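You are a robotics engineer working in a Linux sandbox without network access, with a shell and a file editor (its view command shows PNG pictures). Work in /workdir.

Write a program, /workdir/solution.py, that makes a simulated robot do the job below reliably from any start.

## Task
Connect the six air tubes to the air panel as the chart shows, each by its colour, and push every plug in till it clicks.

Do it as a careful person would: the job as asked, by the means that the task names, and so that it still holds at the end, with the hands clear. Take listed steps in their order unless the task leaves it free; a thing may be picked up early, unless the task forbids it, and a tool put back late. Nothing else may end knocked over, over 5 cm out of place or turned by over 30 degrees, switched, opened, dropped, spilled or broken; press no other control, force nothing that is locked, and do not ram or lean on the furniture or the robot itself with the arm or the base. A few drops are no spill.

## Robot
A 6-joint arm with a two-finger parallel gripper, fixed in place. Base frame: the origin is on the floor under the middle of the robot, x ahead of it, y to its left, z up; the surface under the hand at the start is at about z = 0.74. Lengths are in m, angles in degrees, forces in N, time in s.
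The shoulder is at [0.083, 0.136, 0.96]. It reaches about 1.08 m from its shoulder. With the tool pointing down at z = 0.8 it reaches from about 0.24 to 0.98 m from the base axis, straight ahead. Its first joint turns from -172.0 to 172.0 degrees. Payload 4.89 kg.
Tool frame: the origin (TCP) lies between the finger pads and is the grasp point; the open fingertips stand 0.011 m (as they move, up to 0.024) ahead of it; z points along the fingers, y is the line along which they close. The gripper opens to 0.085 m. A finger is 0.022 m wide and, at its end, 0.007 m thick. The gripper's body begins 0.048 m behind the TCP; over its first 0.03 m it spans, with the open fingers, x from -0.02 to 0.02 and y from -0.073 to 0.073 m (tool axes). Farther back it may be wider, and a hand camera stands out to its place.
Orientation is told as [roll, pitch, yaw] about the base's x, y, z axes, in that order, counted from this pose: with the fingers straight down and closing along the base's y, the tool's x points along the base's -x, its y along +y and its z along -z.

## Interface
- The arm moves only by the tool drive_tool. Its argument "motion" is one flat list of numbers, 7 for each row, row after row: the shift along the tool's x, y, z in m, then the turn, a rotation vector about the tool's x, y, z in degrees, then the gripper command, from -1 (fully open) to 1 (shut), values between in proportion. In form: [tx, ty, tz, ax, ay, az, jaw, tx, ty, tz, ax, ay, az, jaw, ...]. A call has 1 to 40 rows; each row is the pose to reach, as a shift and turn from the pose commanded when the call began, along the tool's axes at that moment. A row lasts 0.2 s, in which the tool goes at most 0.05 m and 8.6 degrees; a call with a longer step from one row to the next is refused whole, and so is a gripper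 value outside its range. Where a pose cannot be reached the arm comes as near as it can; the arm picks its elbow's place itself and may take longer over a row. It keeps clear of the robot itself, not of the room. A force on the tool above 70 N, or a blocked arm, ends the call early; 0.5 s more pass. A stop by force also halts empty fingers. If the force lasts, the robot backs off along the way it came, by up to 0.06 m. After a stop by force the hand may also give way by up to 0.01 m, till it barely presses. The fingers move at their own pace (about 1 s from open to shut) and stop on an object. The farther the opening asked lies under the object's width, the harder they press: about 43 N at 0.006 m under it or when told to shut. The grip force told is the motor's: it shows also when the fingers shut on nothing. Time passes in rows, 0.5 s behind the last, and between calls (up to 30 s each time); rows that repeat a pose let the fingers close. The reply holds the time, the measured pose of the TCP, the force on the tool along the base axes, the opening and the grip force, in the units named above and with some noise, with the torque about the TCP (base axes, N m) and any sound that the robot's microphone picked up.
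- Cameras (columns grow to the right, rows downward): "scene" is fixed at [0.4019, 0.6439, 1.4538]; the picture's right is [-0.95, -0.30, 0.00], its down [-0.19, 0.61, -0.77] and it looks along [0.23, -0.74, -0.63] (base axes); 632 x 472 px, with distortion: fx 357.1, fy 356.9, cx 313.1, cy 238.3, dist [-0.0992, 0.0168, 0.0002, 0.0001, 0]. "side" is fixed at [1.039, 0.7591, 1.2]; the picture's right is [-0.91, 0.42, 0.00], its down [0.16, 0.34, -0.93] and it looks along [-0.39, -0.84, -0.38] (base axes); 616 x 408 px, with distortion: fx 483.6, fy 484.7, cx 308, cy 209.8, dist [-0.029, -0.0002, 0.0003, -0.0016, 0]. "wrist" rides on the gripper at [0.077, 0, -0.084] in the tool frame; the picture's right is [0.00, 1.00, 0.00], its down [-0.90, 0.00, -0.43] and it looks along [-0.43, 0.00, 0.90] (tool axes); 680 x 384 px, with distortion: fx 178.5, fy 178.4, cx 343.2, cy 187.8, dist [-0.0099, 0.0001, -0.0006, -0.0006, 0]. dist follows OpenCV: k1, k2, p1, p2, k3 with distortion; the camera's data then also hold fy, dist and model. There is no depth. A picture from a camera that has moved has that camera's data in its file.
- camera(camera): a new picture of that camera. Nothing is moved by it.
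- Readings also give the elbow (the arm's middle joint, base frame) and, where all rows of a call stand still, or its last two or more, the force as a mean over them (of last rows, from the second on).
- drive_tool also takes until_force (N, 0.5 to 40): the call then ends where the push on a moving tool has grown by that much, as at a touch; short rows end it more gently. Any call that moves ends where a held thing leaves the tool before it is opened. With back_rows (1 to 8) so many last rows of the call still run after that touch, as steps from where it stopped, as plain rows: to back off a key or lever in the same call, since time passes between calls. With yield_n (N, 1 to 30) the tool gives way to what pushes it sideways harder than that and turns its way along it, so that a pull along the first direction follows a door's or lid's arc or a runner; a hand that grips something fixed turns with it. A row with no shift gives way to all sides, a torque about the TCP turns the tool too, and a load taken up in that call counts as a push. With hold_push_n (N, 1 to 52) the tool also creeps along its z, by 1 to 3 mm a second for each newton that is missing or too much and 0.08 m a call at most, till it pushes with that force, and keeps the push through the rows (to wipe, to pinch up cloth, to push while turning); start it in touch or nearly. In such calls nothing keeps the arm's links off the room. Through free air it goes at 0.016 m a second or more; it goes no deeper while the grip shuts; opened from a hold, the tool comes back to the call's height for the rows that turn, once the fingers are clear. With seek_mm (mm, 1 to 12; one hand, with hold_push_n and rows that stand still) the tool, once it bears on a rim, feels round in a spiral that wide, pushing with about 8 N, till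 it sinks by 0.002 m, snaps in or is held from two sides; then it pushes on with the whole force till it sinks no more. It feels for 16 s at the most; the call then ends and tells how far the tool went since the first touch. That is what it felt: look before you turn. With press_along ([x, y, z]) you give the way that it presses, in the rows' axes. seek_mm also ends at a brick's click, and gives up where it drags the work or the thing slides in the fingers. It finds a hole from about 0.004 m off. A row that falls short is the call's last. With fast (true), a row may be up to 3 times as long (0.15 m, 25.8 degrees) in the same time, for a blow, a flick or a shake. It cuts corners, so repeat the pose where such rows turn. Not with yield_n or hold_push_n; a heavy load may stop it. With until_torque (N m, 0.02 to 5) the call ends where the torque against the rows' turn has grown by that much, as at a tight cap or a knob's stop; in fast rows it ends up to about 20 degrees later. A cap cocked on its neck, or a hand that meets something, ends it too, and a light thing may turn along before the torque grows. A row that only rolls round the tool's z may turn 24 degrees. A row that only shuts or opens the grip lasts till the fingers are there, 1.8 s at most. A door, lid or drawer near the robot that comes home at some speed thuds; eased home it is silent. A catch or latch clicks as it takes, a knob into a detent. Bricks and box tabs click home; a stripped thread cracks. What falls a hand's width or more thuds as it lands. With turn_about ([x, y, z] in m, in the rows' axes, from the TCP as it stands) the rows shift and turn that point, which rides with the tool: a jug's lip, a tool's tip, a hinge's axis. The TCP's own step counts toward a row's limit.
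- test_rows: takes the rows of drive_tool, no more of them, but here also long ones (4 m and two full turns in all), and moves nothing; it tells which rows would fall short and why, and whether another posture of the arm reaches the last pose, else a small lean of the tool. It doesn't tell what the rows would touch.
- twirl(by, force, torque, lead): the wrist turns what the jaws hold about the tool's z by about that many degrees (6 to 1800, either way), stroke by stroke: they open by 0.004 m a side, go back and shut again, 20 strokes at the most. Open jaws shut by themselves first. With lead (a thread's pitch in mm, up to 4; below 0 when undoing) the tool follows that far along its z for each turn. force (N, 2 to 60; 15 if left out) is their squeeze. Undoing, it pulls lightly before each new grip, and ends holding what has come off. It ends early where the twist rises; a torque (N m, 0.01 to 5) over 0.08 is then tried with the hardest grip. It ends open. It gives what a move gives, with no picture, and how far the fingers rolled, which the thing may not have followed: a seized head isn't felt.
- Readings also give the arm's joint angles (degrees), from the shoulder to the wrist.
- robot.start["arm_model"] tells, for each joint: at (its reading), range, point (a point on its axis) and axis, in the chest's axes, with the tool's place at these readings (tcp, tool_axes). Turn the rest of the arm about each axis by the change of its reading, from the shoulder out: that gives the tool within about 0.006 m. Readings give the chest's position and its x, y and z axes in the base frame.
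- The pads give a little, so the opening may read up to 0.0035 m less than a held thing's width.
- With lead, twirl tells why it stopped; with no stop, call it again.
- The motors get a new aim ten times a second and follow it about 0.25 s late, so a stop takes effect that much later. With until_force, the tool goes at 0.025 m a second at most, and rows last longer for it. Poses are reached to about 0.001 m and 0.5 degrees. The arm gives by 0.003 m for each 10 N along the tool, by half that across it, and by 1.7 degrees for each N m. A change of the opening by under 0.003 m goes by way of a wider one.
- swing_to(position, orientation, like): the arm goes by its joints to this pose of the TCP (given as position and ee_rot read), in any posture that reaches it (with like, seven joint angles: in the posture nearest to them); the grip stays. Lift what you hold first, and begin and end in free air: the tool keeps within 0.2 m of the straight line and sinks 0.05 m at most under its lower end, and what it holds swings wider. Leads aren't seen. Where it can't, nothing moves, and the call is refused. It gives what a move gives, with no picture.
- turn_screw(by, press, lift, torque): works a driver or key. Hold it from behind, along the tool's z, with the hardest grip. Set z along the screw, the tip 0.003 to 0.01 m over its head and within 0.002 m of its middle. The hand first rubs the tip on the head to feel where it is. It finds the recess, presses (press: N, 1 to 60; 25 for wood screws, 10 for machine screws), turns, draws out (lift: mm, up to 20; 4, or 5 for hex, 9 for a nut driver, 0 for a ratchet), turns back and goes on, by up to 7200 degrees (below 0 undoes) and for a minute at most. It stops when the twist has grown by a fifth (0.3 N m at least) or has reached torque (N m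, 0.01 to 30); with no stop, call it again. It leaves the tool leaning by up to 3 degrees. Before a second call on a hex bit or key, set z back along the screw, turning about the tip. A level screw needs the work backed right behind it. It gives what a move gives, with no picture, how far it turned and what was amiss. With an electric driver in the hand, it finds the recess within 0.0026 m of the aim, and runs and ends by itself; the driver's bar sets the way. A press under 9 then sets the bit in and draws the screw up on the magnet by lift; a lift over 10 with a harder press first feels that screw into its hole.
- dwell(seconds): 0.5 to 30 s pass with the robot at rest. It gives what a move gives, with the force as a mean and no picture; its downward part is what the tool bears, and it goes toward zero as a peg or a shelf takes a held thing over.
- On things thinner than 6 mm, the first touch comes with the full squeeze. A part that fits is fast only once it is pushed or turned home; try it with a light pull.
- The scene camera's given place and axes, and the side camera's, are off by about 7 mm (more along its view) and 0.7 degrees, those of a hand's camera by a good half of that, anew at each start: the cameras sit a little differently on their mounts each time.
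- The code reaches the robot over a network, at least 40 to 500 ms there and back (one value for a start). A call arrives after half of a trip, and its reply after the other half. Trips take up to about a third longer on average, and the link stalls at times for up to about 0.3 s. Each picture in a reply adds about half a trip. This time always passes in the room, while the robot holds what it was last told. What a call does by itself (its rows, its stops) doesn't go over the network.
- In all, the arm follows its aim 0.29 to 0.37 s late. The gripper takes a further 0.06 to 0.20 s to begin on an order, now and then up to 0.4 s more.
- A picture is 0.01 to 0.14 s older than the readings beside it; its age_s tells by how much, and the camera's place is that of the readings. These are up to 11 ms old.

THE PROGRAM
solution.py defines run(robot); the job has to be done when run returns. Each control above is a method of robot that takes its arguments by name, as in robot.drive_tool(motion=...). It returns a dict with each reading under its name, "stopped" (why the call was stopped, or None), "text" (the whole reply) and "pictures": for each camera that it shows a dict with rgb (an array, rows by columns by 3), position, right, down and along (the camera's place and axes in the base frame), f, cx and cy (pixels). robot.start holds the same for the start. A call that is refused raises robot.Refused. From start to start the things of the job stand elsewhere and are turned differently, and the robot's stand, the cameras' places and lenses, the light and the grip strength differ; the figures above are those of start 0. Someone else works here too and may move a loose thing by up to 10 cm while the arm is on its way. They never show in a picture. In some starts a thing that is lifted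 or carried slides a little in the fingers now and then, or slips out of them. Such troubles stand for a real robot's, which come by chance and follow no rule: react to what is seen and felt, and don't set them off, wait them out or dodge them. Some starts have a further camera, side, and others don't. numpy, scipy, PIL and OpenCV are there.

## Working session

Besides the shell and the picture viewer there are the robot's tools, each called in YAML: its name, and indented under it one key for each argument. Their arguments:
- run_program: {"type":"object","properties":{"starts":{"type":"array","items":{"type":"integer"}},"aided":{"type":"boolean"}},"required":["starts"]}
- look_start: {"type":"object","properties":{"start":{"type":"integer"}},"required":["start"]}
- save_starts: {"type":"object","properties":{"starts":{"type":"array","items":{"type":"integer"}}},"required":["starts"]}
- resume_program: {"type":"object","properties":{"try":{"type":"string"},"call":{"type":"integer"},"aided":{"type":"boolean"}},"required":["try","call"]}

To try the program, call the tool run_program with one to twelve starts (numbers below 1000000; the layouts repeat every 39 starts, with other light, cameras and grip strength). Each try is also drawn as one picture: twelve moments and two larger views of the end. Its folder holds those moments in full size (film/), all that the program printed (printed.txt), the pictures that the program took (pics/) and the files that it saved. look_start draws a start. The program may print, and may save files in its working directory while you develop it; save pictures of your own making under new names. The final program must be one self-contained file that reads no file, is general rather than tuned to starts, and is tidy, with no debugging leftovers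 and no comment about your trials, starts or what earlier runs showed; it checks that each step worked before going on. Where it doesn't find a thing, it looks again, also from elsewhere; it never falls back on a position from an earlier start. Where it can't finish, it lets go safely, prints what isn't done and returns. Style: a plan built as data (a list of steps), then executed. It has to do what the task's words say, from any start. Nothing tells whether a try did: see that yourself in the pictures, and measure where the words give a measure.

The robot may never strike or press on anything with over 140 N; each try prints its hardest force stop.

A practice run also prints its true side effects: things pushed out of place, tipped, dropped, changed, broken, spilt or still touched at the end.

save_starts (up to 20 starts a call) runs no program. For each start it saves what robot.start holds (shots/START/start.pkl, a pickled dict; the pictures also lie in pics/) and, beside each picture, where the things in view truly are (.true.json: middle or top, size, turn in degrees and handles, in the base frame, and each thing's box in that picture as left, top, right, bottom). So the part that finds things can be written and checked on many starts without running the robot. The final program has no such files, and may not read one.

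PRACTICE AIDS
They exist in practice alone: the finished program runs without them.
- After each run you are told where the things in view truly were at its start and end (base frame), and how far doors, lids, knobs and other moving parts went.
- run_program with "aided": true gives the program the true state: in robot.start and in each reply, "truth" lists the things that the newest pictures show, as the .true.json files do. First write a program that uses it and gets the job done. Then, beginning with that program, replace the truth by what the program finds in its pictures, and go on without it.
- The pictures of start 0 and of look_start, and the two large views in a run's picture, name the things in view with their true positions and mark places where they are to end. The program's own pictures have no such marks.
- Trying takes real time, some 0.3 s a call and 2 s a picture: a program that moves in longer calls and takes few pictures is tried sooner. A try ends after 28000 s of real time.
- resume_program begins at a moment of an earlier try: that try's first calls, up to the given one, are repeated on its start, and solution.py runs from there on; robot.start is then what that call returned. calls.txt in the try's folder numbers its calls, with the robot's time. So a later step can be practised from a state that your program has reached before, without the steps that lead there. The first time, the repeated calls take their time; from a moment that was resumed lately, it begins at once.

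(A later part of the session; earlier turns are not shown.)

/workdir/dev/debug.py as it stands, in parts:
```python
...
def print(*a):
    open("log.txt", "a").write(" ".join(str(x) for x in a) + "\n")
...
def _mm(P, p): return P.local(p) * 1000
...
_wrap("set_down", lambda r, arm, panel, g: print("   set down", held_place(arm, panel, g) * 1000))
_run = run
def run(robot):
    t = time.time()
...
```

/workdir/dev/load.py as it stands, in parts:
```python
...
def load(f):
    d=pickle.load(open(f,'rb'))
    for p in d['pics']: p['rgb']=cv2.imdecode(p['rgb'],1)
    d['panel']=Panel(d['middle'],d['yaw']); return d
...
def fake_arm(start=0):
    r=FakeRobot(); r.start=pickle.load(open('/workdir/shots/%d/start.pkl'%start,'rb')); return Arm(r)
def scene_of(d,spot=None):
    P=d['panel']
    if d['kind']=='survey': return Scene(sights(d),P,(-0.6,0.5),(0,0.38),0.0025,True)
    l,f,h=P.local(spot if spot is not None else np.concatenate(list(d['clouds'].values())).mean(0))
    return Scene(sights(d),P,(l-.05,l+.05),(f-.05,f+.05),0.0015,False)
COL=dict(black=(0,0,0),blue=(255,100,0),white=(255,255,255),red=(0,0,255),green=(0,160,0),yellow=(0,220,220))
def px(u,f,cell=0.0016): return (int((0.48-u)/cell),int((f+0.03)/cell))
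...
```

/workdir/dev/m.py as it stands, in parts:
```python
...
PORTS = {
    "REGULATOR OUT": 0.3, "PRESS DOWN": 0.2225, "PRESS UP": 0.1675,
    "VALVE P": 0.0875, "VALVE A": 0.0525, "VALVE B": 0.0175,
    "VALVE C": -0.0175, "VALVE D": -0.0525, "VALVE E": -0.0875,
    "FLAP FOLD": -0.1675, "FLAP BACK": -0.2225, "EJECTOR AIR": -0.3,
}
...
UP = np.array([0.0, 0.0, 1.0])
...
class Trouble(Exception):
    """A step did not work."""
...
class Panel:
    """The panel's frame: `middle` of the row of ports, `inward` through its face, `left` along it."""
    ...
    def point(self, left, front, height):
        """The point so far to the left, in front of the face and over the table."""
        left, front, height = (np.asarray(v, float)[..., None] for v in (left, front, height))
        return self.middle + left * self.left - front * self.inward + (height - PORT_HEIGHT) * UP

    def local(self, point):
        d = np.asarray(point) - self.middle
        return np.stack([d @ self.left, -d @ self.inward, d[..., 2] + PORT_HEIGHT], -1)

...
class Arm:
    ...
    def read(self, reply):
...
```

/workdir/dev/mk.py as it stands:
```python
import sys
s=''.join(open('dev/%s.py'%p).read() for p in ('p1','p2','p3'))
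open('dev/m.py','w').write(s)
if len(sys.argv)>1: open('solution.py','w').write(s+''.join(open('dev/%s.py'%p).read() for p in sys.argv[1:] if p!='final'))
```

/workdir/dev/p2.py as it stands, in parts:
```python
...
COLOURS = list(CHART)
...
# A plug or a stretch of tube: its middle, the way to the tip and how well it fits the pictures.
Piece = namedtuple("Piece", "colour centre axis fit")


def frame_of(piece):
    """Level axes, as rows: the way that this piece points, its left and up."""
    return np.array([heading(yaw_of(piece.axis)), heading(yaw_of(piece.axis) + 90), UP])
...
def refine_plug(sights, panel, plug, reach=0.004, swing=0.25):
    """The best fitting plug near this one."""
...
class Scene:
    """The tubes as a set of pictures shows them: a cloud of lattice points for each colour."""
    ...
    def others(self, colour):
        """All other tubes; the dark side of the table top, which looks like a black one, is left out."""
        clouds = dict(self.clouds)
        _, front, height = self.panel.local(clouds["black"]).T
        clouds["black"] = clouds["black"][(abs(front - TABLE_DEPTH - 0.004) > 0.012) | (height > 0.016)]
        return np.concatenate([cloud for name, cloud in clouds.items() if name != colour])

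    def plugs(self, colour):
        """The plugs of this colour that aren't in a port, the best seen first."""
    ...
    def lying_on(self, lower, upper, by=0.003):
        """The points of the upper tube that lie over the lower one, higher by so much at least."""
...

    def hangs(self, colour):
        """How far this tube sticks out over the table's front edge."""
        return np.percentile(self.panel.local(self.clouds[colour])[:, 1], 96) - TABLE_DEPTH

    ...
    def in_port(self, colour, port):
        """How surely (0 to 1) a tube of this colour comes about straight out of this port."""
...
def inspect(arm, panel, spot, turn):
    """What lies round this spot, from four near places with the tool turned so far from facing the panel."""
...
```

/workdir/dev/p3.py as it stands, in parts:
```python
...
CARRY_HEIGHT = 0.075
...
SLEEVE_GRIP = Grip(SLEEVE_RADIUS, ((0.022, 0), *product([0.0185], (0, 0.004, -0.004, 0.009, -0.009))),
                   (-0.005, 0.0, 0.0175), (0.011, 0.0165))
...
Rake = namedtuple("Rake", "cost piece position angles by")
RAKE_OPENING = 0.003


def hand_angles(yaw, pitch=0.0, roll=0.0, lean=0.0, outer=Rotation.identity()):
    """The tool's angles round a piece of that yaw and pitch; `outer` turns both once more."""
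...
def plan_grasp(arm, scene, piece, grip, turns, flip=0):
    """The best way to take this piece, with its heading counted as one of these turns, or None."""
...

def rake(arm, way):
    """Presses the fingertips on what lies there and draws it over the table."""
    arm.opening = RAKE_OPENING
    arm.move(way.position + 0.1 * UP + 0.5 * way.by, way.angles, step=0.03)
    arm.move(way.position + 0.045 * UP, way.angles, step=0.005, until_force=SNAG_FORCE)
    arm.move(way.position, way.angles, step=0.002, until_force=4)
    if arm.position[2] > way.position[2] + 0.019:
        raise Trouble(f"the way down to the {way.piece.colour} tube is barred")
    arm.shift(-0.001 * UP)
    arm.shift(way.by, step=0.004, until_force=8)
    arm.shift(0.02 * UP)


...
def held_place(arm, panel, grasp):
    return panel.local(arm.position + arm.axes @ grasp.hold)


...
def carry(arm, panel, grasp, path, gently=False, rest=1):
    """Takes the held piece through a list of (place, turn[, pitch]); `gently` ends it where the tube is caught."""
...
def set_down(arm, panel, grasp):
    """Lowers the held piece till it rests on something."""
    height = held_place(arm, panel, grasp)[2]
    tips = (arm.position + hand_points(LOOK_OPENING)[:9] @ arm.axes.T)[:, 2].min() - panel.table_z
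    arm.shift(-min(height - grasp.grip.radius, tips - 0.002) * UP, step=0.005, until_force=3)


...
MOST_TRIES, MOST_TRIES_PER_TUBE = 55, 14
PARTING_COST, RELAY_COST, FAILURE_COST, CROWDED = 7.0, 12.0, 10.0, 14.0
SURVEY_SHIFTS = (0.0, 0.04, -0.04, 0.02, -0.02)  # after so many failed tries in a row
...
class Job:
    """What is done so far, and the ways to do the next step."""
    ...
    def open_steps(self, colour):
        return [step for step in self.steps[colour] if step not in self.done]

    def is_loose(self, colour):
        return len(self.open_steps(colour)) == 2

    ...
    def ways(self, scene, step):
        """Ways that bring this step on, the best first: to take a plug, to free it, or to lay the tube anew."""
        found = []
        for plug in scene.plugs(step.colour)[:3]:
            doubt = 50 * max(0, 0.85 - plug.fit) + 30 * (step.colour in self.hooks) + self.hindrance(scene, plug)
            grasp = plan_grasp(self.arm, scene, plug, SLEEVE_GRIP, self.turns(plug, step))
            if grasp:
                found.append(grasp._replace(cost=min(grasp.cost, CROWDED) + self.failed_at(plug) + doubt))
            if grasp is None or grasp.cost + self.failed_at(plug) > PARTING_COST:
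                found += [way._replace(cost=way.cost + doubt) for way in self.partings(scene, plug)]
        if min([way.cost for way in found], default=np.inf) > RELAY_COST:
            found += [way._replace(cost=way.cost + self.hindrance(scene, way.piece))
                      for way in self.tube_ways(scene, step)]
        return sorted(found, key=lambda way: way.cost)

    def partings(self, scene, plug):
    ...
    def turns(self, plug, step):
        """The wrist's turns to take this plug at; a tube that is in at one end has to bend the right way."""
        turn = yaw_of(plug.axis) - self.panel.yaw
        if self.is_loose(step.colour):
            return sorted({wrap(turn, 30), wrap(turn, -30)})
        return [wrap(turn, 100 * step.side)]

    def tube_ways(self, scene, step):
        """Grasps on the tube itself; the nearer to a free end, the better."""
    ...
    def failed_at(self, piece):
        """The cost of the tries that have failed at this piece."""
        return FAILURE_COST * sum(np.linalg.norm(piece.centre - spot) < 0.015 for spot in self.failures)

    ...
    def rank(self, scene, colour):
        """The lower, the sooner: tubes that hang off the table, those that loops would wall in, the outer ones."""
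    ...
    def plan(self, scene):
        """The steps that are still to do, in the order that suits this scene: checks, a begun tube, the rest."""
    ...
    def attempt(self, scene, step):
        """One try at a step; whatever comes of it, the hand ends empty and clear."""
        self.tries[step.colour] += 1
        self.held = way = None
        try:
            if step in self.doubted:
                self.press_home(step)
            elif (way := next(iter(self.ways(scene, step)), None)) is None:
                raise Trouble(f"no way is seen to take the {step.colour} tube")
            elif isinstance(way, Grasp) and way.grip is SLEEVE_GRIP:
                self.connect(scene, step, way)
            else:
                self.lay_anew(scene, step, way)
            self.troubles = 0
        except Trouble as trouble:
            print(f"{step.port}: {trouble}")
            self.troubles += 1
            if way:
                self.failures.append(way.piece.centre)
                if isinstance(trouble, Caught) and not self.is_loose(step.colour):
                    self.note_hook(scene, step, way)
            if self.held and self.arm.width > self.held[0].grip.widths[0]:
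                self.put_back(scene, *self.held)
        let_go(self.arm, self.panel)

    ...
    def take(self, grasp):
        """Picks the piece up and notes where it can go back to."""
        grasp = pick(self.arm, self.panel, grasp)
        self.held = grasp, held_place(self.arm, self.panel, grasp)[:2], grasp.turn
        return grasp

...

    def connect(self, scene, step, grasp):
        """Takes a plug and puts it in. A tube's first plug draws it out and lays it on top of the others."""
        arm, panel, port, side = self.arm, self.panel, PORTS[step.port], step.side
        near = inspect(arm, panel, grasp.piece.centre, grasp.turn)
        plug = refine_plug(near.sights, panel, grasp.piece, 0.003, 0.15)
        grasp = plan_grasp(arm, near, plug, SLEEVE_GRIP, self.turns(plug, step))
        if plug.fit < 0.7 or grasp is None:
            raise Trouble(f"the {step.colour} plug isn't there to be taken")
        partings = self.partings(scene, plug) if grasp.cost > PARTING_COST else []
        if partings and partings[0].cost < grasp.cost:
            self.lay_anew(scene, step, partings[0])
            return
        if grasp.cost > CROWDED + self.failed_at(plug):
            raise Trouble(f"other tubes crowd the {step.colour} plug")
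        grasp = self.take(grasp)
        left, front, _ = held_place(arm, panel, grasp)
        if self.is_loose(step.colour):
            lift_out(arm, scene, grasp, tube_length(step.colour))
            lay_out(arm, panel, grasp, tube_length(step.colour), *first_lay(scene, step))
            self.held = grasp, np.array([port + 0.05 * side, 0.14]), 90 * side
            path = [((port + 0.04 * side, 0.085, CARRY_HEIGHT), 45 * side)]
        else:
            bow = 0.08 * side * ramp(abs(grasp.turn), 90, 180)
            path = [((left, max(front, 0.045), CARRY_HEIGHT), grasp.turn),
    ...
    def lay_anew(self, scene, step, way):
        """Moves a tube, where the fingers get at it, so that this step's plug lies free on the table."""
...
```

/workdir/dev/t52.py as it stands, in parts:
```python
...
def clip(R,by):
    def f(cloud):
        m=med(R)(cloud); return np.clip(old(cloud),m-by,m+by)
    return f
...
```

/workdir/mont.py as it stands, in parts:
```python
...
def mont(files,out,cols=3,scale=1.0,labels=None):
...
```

```bash
cd /workdir && cp dev/p2.py dev/p2_049.py && cp dev/p3.py dev/p3_049.py && python3 - <<'E'
p2=open('dev/p2.py').read(); p3=open('dev/p3.py').read()
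def rep(s,a,b):
    assert s.count(a)==1,(s.count(a),a); return s.replace(a,b)
p2=rep(p2,'''    def hangs(self, colour):''','''    def twist(self, colour, other):
        """How this tube is wound round the other one, or None if it isn't."""
        if min(len(self.lying_on(colour, other)), len(self.lying_on(other, colour))) < 12:
            return None
        pair = self.clouds[colour], self.clouds[other]
        pair = [cloud[cKDTree(beside).query(cloud)[0] < 0.03] for cloud, beside in (pair, pair[::-1])]
        both = np.concatenate(pair)
        if len(both) < 100:
            return None
        axis = np.r_[np.linalg.eigh(np.cov(both[:, :2].T))[1][:, 1], 0.0]
        angles, unseen = [], []
        for along in np.arange(min(both @ axis), max(both @ axis), 0.005):
            own, beside = (cloud[abs(cloud @ axis - along) < 0.006] for cloud in pair)
            if min(len(own), len(beside)) >= 6:
                gap = own.mean(0) - beside.mean(0)
                angles, unseen = angles + unseen + [np.arctan2(gap[2], gap @ np.cross(UP, axis))], []
            elif angles and max(len(own), len(beside)) >= 6:  # where they cross, the upper one hides the lower
                unseen.append(np.pi / 2 * np.sign(len(own) - len(beside)))
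        first, last = np.degrees(np.unwrap(angles or [0.0])[[0, -1]])
        if abs(last - first) < 290:
            return None
        hand = np.sign(last - first)
        ends = [end * axis for end, angle in ((-1, first), (1, last))
                if np.sin(np.radians(angle - 45 * hand * end)) > 0]
        return Twist(other, hand, ends)

    def hangs(self, colour):''')
p2=rep(p2,'''Piece = namedtuple("Piece", "colour centre axis fit")
''','''Piece = namedtuple("Piece", "colour centre axis fit")
# A tube wound round the `other`: `hand` is 1 for a right-hand winding, else -1; `ends` are the ways out
# along the pair to where this tube is the upper one at the last crossing.
Twist = namedtuple("Twist", "other hand ends")
''')
p3=rep(p3,'''RAKE_OPENING = 0.003
''','''RAKE_OPENING = 0.003
# To take half a turn out of a twisted pair, a plug is lifted over the other tube to `place`, and turned `by` so much.
Pass = namedtuple("Pass", "cost piece turn place by")
''')
p3=rep(p3,'''def rake(arm, way):''','''def plan_pass(scene, grasp, twist):
    """A way to untwist a pair by this plug, or None if it isn't the one to go over the other tube."""
    plug, other = grasp.piece, scene.clouds[twist.other]
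    middle = np.median(scene.clouds[plug.colour], axis=0)
    for outward in twist.ends:
        if plug.axis @ outward > 0 and (plug.centre - middle) @ outward > 0:
            across = twist.hand * np.cross(UP, outward)
            ahead, aside = (other - plug.centre) @ outward, (other - plug.centre) @ across
            shift = np.clip(np.median(aside[np.argsort(abs(ahead))[:60]]), 0, 0.08) + 0.045
            place = np.clip(scene.panel.local(plug.centre + shift * across)[:2], (-0.55, 0.04), (0.43, 0.235))
            short = shift - (scene.panel.point(*place, 0) - plug.centre) @ across
            return Pass(grasp.cost + 500 * short, plug, grasp.turn, place, 200 * shift * twist.hand)
    return None


def rake(arm, way):''')
p3=rep(p3,'''PARTING_COST, RELAY_COST, FAILURE_COST, CROWDED = 7.0, 12.0, 10.0, 14.0''','''PARTING_COST, RELAY_COST, FAILURE_COST, TWIST_COST, CROWDED = 7.0, 12.0, 10.0, 40.0, 14.0''')
p3=rep(p3,'''        found = []
        for plug in scene.plugs(step.colour)[:3]:
            doubt = 50 * max(0, 0.85 - plug.fit) + 30 * (step.colour in self.hooks) + self.hindrance(scene, plug)
            grasp = plan_grasp(self.arm, scene, plug, SLEEVE_GRIP, self.turns(plug, step))
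            if grasp:
                found.append(grasp._replace(cost=min(grasp.cost, CROWDED) + self.failed_at(plug) + doubt))
            if grasp is None or grasp.cost + self.failed_at(plug) > PARTING_COST:
                found += [way._replace(cost=way.cost + doubt) for way in self.partings(scene, plug)]
        if min([way.cost for way in found], default=np.inf) > RELAY_COST:
            found += [way._replace(cost=way.cost + self.hindrance(scene, way.piece))
                      for way in self.tube_ways(scene, step)]
        return sorted(found, key=lambda way: way.cost)
''','''        found, passes, twists = [], [], self.twists(scene, step.colour)
        for plug in scene.plugs(step.colour)[:3]:
            doubt = 50 * max(0, 0.85 - plug.fit) + 30 * (step.colour in self.hooks)
            hindrance = self.hindrance(scene, plug)
            grasp = plan_grasp(self.arm, scene, plug, SLEEVE_GRIP, self.turns(plug, step))
            if grasp:
                rated = grasp._replace(cost=min(grasp.cost, CROWDED) + self.failed_at(plug) + doubt)
                found.append(rated._replace(cost=rated.cost + hindrance))
                passes += filter(None, (plan_pass(scene, rated, twist) for twist in twists))
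            if grasp is None or grasp.cost + self.failed_at(plug) > PARTING_COST:
                found += [way._replace(cost=way.cost + doubt + hindrance) for way in self.partings(scene, plug)]
        if min([way.cost for way in found], default=np.inf) > RELAY_COST:
            found += [way._replace(cost=way.cost + self.hindrance(scene, way.piece))
                      for way in self.tube_ways(scene, step)]
        found = [way._replace(cost=way.cost + TWIST_COST * bool(twists)) for way in found]
        found += [way._replace(cost=way.cost + 10 * (self.relays[step.colour] - 2)) for way in passes]
        return sorted(found, key=lambda way: way.cost)

    def twists(self, scene, colour):
        """How a loose tube is wound round other loose ones, which would come up with it and fall."""
        return list(filter(None, (scene.twist(colour, other) for other in COLOURS
                                  if other != colour and self.is_loose(colour) and self.is_loose(other))))
''')
p3=rep(p3,'''            elif isinstance(way, Grasp) and way.grip is SLEEVE_GRIP:''','''            elif isinstance(way, Pass):
                self.untwist(scene, step, way)
            elif isinstance(way, Grasp) and way.grip is SLEEVE_GRIP:''')
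p3=rep(p3,'''    def connect(self, scene, step, grasp):
        """Takes a plug and puts it in. A tube's first plug draws it out and lays it on top of the others."""
        arm, panel, port, side = self.arm, self.panel, PORTS[step.port], step.side
        near = inspect(arm, panel, grasp.piece.centre, grasp.turn)
        plug = refine_plug(near.sights, panel, grasp.piece, 0.003, 0.15)
        grasp = plan_grasp(arm, near, plug, SLEEVE_GRIP, self.turns(plug, step))
        if plug.fit < 0.7 or grasp is None:
            raise Trouble(f"the {step.colour} plug isn't there to be taken")
        partings = self.partings(scene, plug) if grasp.cost > PARTING_COST else []
        if partings and partings[0].cost < grasp.cost:
            self.lay_anew(scene, step, partings[0])
            return
        if grasp.cost > CROWDED + self.failed_at(plug):
            raise Trouble(f"other tubes crowd the {step.colour} plug")
        grasp = self.take(grasp)
''','''    def take_plug(self, scene, step, way):
        """Looks at a plug from near and takes it; None if another plug had to be parted from it instead."""
        near = inspect(self.arm, self.panel, way.piece.centre, way.turn)
        plug = refine_plug(near.sights, self.panel, way.piece, 0.003, 0.15)
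        grasp = plan_grasp(self.arm, near, plug, SLEEVE_GRIP, self.turns(plug, step))
        if plug.fit < 0.7 or grasp is None:
            raise Trouble(f"the {step.colour} plug isn't there to be taken")
        partings = self.partings(scene, plug) if grasp.cost > PARTING_COST else []
        if partings and partings[0].cost < grasp.cost:
            self.lay_anew(scene, step, partings[0])
            return None
        if grasp.cost > CROWDED + self.failed_at(plug):
            raise Trouble(f"other tubes crowd the {step.colour} plug")
        return self.take(grasp)

    def untwist(self, scene, step, way):
        """Lifts one end of a twisted pair over the other and sets it down beyond."""
        arm, panel = self.arm, self.panel
        if (grasp := self.take_plug(scene, step, way)) is None:
            return
        self.relays[step.colour] += 1
        left, front, height = held_place(arm, panel, grasp)
        top, turn = max(height + 0.03, CARRY_HEIGHT), grasp.turn + way.by
        carry(arm, panel, grasp, [((left, max(front, 0.04), top), grasp.turn), ((*way.place, top), turn)], gently=True)
        set_down(arm, panel, grasp)

    def connect(self, scene, step, way):
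        """Takes a plug and puts it in. A tube's first plug draws it out and lays it on top of the others."""
        arm, panel, port, side = self.arm, self.panel, PORTS[step.port], step.side
        if (grasp := self.take_plug(scene, step, way)) is None:
            return
''')
open('dev/p2.py','w').write(p2); open('dev/p3.py','w').write(p3)
E
python3 dev/mk.py; cat > dev/t65.py <<'E'
from load import *
ims=[]
for a in sys.argv[1:]:
    r,k=a.split(':'); d=load('runs/%s/%02d_survey.pkl'%(r,int(k))); sc=scene_of(d); P=d['panel']; arm=fake_arm(int(r.split('start')[1])%39); job=Job(arm,P)
    job.done={s for c in COLOURS for s in job.steps[c] if sc.in_port(c,s.port)>0.7}
    im=top(d,0.001); plan=job.plan(sc); print(a,'first',plan[0].colour)
    for c in COLOURS:
        tw=job.twists(sc,c)
        if not tw: continue
        ws=job.ways(sc,job.open_steps(c)[0]); print('  ',c,[(t.other,t.hand,[round(e@P.left) for e in t.ends]) for t in tw],'rank %.1f'%job.rank(sc,c),[(type(w).__name__,round(w.cost),str(np.round(P.local(w.piece.centre)[:2]*1000))) for w in ws[:3]])
        for w in ws:
            if isinstance(w,Pass): cv2.arrowedLine(im,px(*P.local(w.piece.centre)[:2],0.001),px(*w.place,0.001),(255,0,255),2)
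    ims.append(im[:330,30:930])
mont(ims,'view/a.png',cols=2,labels=sys.argv[1:])
E
python3 dev/t65.py 049_start1176:1 049_start1207:1 048_start1118:1 043_start366:1 043_start364:1 044_start397:1 045_start404:1 045_start404:15
```

```text
049_start1176:1 first white
   blue [('yellow', np.float64(-1.0), [1])] rank -4.5 [('Pass', -6, '[100. 131.]'), ('Pass', 4, '[-142.  104.]'), ('Grasp', 64, '[-327.   90.]')]
   yellow [('blue', np.float64(-1.0), [-1])] rank -10.1 [('Pass', -17, '[-195.   83.]'), ('Pass', -7, '[-122.  103.]'), ('Grasp', 56, '[-195.   83.]')]
049_start1207:1 first green
   green [('yellow', np.float64(1.0), [1, -1])] rank -14.8 [('Pass', -20, '[-184.  211.]'), ('Pass', -20, '[239. 145.]'), ('Pass', 2, '[  4. 190.]')]
   yellow [('green', np.float64(1.0), [])] rank 44.2 [('Grasp', 75, '[-189.  170.]'), ('Grasp', 81, '[281. 186.]'), ('Grasp', 91, '[-186.  171.]')]
048_start1118:1 first black
   black [('green', np.float64(-1.0), [-1, 1])] rank -17.0 [('Pass', -20, '[280. 176.]'), ('Pass', -6, '[-133.   39.]'), ('Pass', 3, '[214. 145.]')]
   green [('black', np.float64(-1.0), [])] rank 68.3 [('Grasp', 127, '[-210.   56.]'), ('Grasp', 130, '[-148.   56.]'), ('Grasp', 136, '[208. 134.]')]
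043_start366:1 first white
   blue [('white', np.float64(1.0), [])] rank 31.5 [('Grasp', 47, '[238.  69.]'), ('Grasp', 57, '[-185.   73.]')]
   white [('blue', np.float64(1.0), [1, -1])] rank -23.6 [('Pass', -8, '[-214.   62.]'), ('Grasp', 67, '[-214.   62.]'), ('Grasp', 92, '[-96.  53.]')]
043_start364:1 first green
   blue [('green', np.float64(1.0), [1])] rank -11.7 [('Pass', -18, '[174. 112.]'), ('Grasp', 45, '[-236.   86.]'), ('Grasp', 88, '[174. 112.]')]
   green [('blue', np.float64(1.0), [-1])] rank -52.1 [('Pass', -19, '[-68. 318.]'), ('Grasp', 47, '[-68. 318.]'), ('Grasp', 99, '[266. 119.]')]
044_start397:1 first yellow
   blue [('yellow', np.float64(-1.0), [1])] rank 5.4 [('Pass', 15, '[141.  59.]'), ('Grasp', 91, '[-285.  111.]'), ('Grasp', 105, '[-280.  110.]')]
045_start404:1 first white
   blue [('green', np.float64(-1.0), [])] rank 29.2 [('Grasp', 50, '[-222.  107.]'), ('Grasp', 144, '[202. 128.]')]
045_start404:15 first red
```

View /workdir/view/a.png

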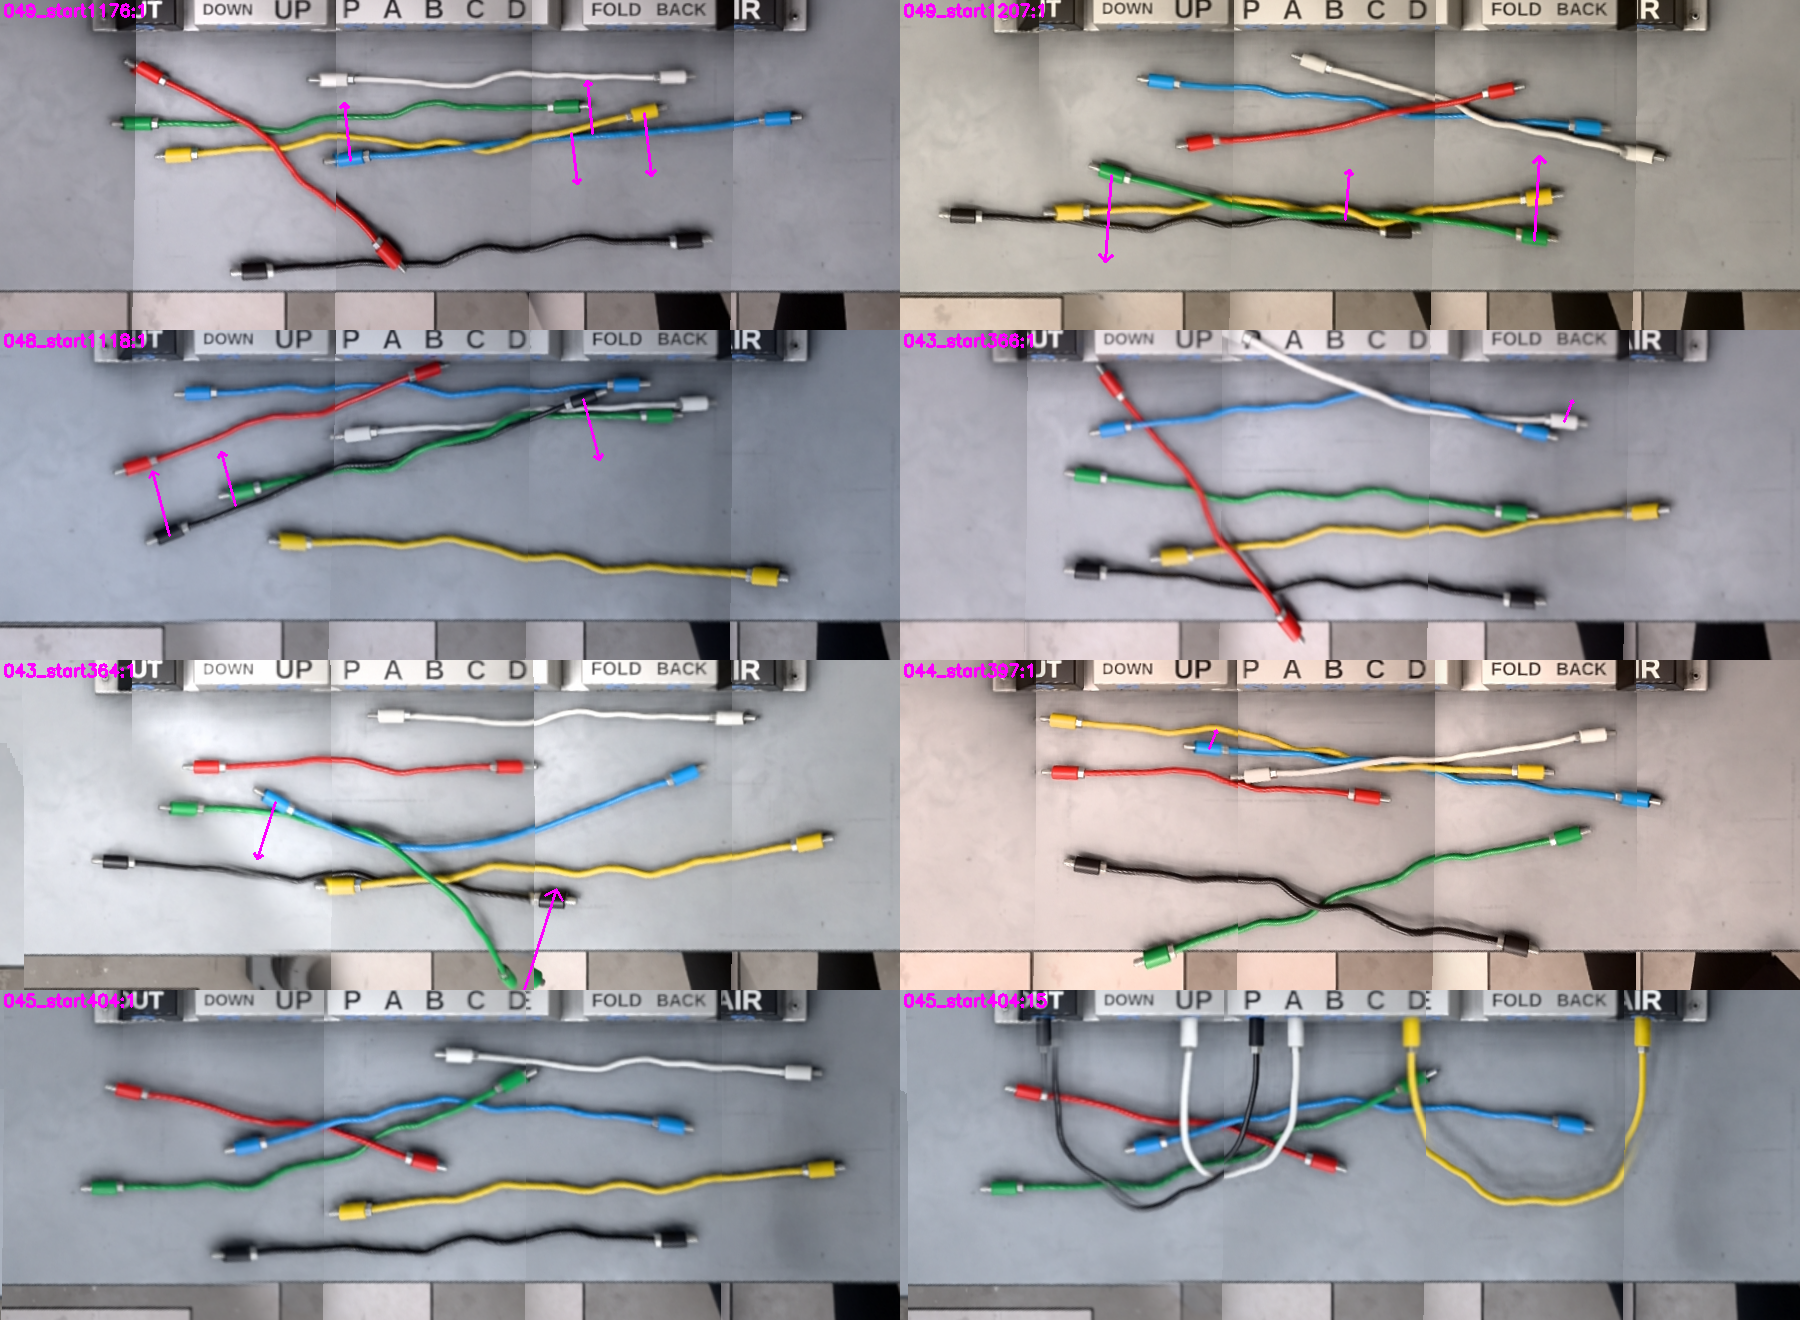

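```bash
cd /workdir && cat > dev/t66.py <<'E'
from load import *
ims=[]
for x in sys.argv[1:]:
    f,a,b=x.split(':'); d=pickle.load(open('cache/%s.pkl'%f,'rb')); P=Panel(d['middle'],d['yaw'])
    a,b=([c for c in COLOURS if c.startswith(k)][0] for k in (a,b))
    pair=[P.local(d['clouds'][c]) for c in (a,b)]
    pair=[c[cKDTree(o).query(c)[0]<0.03] for c,o in (pair,pair[::-1])]; both=np.concatenate(pair)
    axis=np.r_[np.linalg.eigh(np.cov(both[:,:2].T))[1][:,1],0]; axis*=-np.sign(axis[0]); side=np.cross(UP,axis); m=both.mean(0); m[2]=0
    im=np.full((240,900,3),150,np.uint8)
    for c,cl in zip((a,b),pair):
        for p in cl-m:
            j=np.random.randn(2)*1.2
            u=int(450+p@axis*2400+j[0]); cv2.circle(im,(u,int(70+p@side*2400+j[1])),1,COL[c],-1); cv2.circle(im,(u,int(230-p[2]*2400+j[1])),1,COL[c],-1)
    ims.append(im)
mont(ims,'view/a.png',cols=2,labels=sys.argv[1:])
E
python3 dev/t66.py 045_start404_{01,15}:blu:gre 044_start397_01:blu:yel 043_start364_01:blu:gre 049_start1176_{01,13}:blu:yel 049_start1207_14:gre:yel 043_start366_01:blu:whi 043_start377_17:bla:gre 039_start294_09:gre:yel
```

```text
(no output)
```

View /workdir/view/a.png

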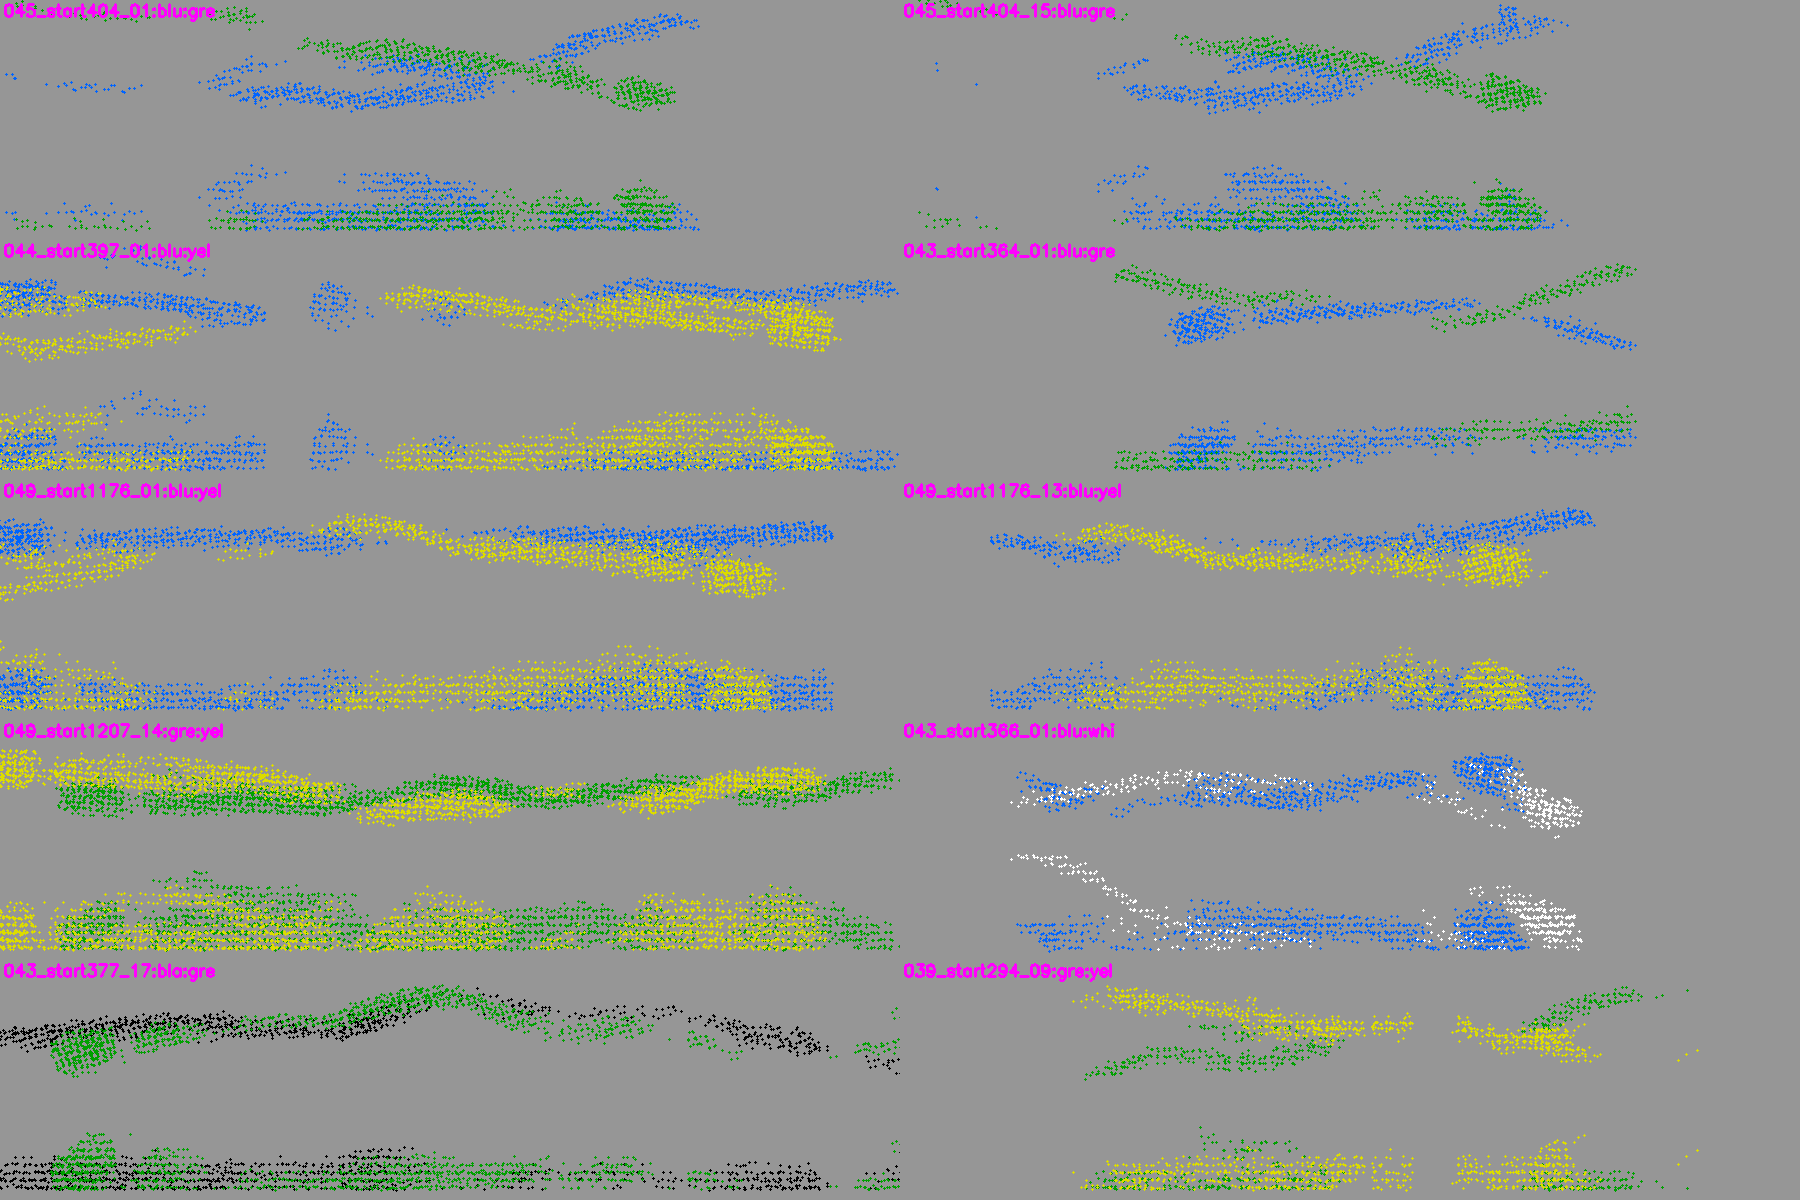

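```bash
cd /workdir && python3 - <<'E'
p2=open('dev/p2.py').read()
a=p2.index('    def twist(self, colour, other):'); b=p2.index('    def hangs(self, colour):')
p2=p2[:a]+'''    def twist(self, colour, other):
        """How this tube is wound round the other one, or None if it isn't."""
        if min(len(self.lying_on(colour, other)), len(self.lying_on(other, colour))) < 12:
            return None
        pair = self.clouds[colour], self.clouds[other]
        both = np.concatenate([own[cKDTree(beside).query(own)[0] < 0.03] for own, beside in (pair, pair[::-1])])
        if len(both) < 100:
            return None
        axis = np.r_[np.linalg.eigh(np.cov(both[:, :2].T))[1][:, 1], 0.0]
        crossings, side, upper = [], 0, 0.0
        for along in np.arange(min(both @ axis), max(both @ axis), 0.005):
            own, beside = (cloud[abs(cloud @ axis - along) < 0.006] for cloud in pair)
            if min(len(own), len(beside)) < 6:
                upper += np.clip((len(own) - len(beside)) / 12, -1, 1)  # the upper tube hides the lower
                continue
            gap = own.mean(0) - beside.mean(0)
            aside, higher = gap @ np.cross(UP, axis), np.clip(gap[2] / 0.006, -1, 1)
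            upper += higher
            if abs(aside) > 0.003:
                if side * aside < 0:
                    crossings.append((np.sign(upper), side))
                side, upper = np.sign(aside), higher
        half_turns = sum(upper * side for upper, side in crossings)
        if abs(half_turns) < 2:
            return None
        hand = np.sign(half_turns)
        return Twist(other, hand, [axis * end for end, last in ((-1, 0), (1, -1)) if crossings[last] == (1, hand)])

'''+p2[b:]
open('dev/p2.py','w').write(p2)
E
python3 dev/mk.py; cat > dev/t64.py <<'E'
from load import *
import itertools,collections
res=collections.defaultdict(list)
for f in sorted(glob.glob('cache/0*_start*_[0-9][0-9].pkl')):
    d=pickle.load(open(f,'rb'))
    if 'clouds' not in d or 'seen' not in d: continue
    r=f[6:-7]; k=f[-6:-4]; sc=Scene.__new__(Scene); sc.clouds=d['clouds']; P=Panel(d['middle'],d['yaw'])
    for a,b in itertools.combinations([x for x in COLOURS if x not in d['seen']],2):
        t=sc.twist(a,b); u=sc.twist(b,a) if t else None
        s='%+d%s'%(t.hand,''.join(c[:2]+'RL'[int(e@P.left>0)] for c,x in ((a,t),(b,u)) for e in x.ends)) if t else '.'
        res[(int(r[9:])%39,r,a[:3],b[:3])].append((k,s,d['c'] in (a,b)))
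for key,v in sorted(res.items()):
    if any(x[1]!='.' for x in v): print('L%d %s %s/%s'%key,' '.join('%s%s:%s'%('*'*x[2],x[0],x[1]) for x in v[:11]))
E
python3 dev/t64.py
```

```text
L6 044_start396 blu/yel 01:-1blLyeR 05:-1blLyeR 09:-1blLyeR *13:-1blLyeR *15:-1blLyeR
L6 044_start396 gre/yel 01:. 05:. 09:. *13:-1grRyeL 15:. *21:.
L6 049_start1176 blu/yel 01:-1blLyeR 03:-1blLyeR 05:-1blLyeR 07:. 09:. 11:. 13:. 15:-1blLyeR 16:-1blLyeR 18:-1blLyeR
L7 044_start397 blu/yel *01:-1blLyeR
L13 039_start325 blu/gre *01:+1blLgrR
L13 043_start364 blu/gre *01:+1blLgrR
L15 039_start288 blu/whi 01:+1blRwhL *05:+1blRwhL
L15 043_start366 blu/whi 01:+1blRwhL 05:+1blRwhL *09:+1blRwhL *11:+1blRwhL
L26 033_start260 bla/gre *01:-1blRblL
L26 037_start260 bla/gre *01:-1blRblL *03:-1blRblL *04:.
L26 039_start338 bla/gre 01:-1blRblL 05:-1blRblL 09:-1blR 13:-1blRblL *17:-1blRblL *19:-1blRblL
L26 043_start377 bla/gre 01:-1blRblL 05:-1blRblL 09:-1blRblL 11:. 13:-1blRblL 17:-1blLgrR *21:-1blRblL *23:-1blRblL *24:-1blRblL
L26 048_start1118 bla/gre 01:-1blRblL 03:-1blRblL 05:-1blRblL 07:-1blRblL 09:-1blRblL 11:-1blRblL 13:-1blRblL 15:-1blRblL 17:-1blRblL 19:-1blRblL 20:.
L37 049_start1207 gre/yel 01:+1grLgrR 03:+1grLgrR 05:+1grLgrR 07:+1grLgrR 09:+1grLgrR 10:+1grLgrR 12:+1grLgrR 14:+1grLgrR 15:+1grLgrR 17:+1grLgrR 19:+1grLgrR
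```

```bash
cd /workdir && python3 - <<'E'
p3=open('dev/p3.py').read()
def rep(s,a,b):
    assert s.count(a)==1,(s.count(a),a); return s.replace(a,b)
p3=rep(p3,'''            shift = np.clip(np.median(aside[np.argsort(abs(ahead))[:60]]), 0, 0.08) + 0.045
            place = np.clip(scene.panel.local(plug.centre + shift * across)[:2], (-0.55, 0.04), (0.43, 0.235))
            short = shift - (scene.panel.point(*place, 0) - plug.centre) @ across
            return Pass(grasp.cost + 500 * short, plug, grasp.turn, place, 200 * shift * twist.hand)''','''            shift = np.clip(np.median(aside[np.argsort(abs(ahead))[:60]]), 0, 0.18) + 0.045
            place = np.clip(scene.panel.local(plug.centre + shift * across)[:2], (-0.55, 0.04), (0.43, 0.235))
            short = shift - (scene.panel.point(*place, 0) - plug.centre) @ across
            cost = grasp.cost + 500 * max(0, short) + 100 * max(0, place[1] - 0.19)
            return Pass(cost, plug, grasp.turn, place, 200 * shift * twist.hand)''')
p3=rep(p3,'''passes += filter(None, (plan_pass(scene, rated, twist) for twist in twists))''','''passes += filter(None, (plan_pass(scene, rated, twist) for twist in twists if plug.fit > 0.78))''')
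open('dev/p3.py','w').write(p3)
d=open('dev/debug.py').read()
if 'untwist' not in d:
    d=rep(d,'_run = run\n','''_untwist = Job.untwist
def _un(job, scene, step, way):
    print("   PASS", _mm(job.panel, way.piece.centre), "to", way.place * 1000, "by %.0f cost %.1f" % (way.by, way.cost))
    _untwist(job, scene, step, way)
Job.untwist = _un
_run = run
'''); open('dev/debug.py','w').write(d)
E
echo "
MOST_TRIES = 4" > dev/short.py; python3 dev/mk.py; python3 dev/t65.py 049_start1176:1 049_start1207:1 048_start1118:1 043_start366:1 043_start364:1 044_start397:1; python3 dev/mk.py debug short
```

```text
049_start1176:1 first white
   blue [('yellow', np.float64(-1.0), [1])] rank -4.5 [('Pass', -6, '[100. 131.]'), ('Grasp', 64, '[-327.   90.]'), ('Grasp', 82, '[-322.   91.]')]
   yellow [('blue', np.float64(-1.0), [-1])] rank -10.1 [('Pass', -17, '[-195.   83.]'), ('Grasp', 56, '[-195.   83.]'), ('Grasp', 84, '[-179.   90.]')]
049_start1207:1 first green
   green [('yellow', np.float64(1.0), [1, -1])] rank -14.8 [('Pass', -20, '[-184.  211.]'), ('Pass', -16, '[239. 145.]'), ('Grasp', 58, '[239. 145.]')]
   yellow [('green', np.float64(1.0), [])] rank 44.2 [('Grasp', 75, '[-189.  170.]'), ('Grasp', 81, '[281. 186.]'), ('Grasp', 91, '[-186.  171.]')]
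048_start1118:1 first black
   black [('green', np.float64(-1.0), [-1, 1])] rank -17.0 [('Pass', -20, '[280. 176.]'), ('Pass', -6, '[-133.   39.]'), ('Grasp', 113, '[280. 176.]')]
   green [('black', np.float64(-1.0), [])] rank 68.3 [('Grasp', 127, '[-210.   56.]'), ('Grasp', 130, '[-148.   56.]'), ('Grasp', 136, '[208. 134.]')]
043_start366:1 first red
   blue [('white', np.float64(1.0), [-1])] rank -0.1 [('Pass', -5, '[-185.   73.]'), ('Grasp', 47, '[238.  69.]'), ('Grasp', 57, '[-185.   73.]')]
   white [('blue', np.float64(1.0), [1])] rank 21.6 [('Grasp', 67, '[-214.   62.]'), ('Grasp', 92, '[-96.  53.]'), ('Grasp', 115, '[ 3. 27.]')]
043_start364:1 first green
   blue [('green', np.float64(1.0), [1])] rank -11.7 [('Pass', -18, '[174. 112.]'), ('Grasp', 45, '[-236.   86.]'), ('Grasp', 88, '[174. 112.]')]
   green [('blue', np.float64(1.0), [-1])] rank -52.1 [('Pass', -19, '[-68. 318.]'), ('Grasp', 47, '[-68. 318.]'), ('Grasp', 99, '[266. 119.]')]
044_start397:1 first yellow
   blue [('yellow', np.float64(-1.0), [1])] rank 5.4 [('Pass', 15, '[141.  59.]'), ('Grasp', 91, '[-285.  111.]'), ('Grasp', 105, '[-280.  110.]')]
   yellow [('blue', np.float64(-1.0), [-1])] rank -28.2 [('Pass', -18, '[-181.   83.]'), ('Grasp', 49, '[289.  30.]'), ('Grasp', 76, '[-181.   83.]')]
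```

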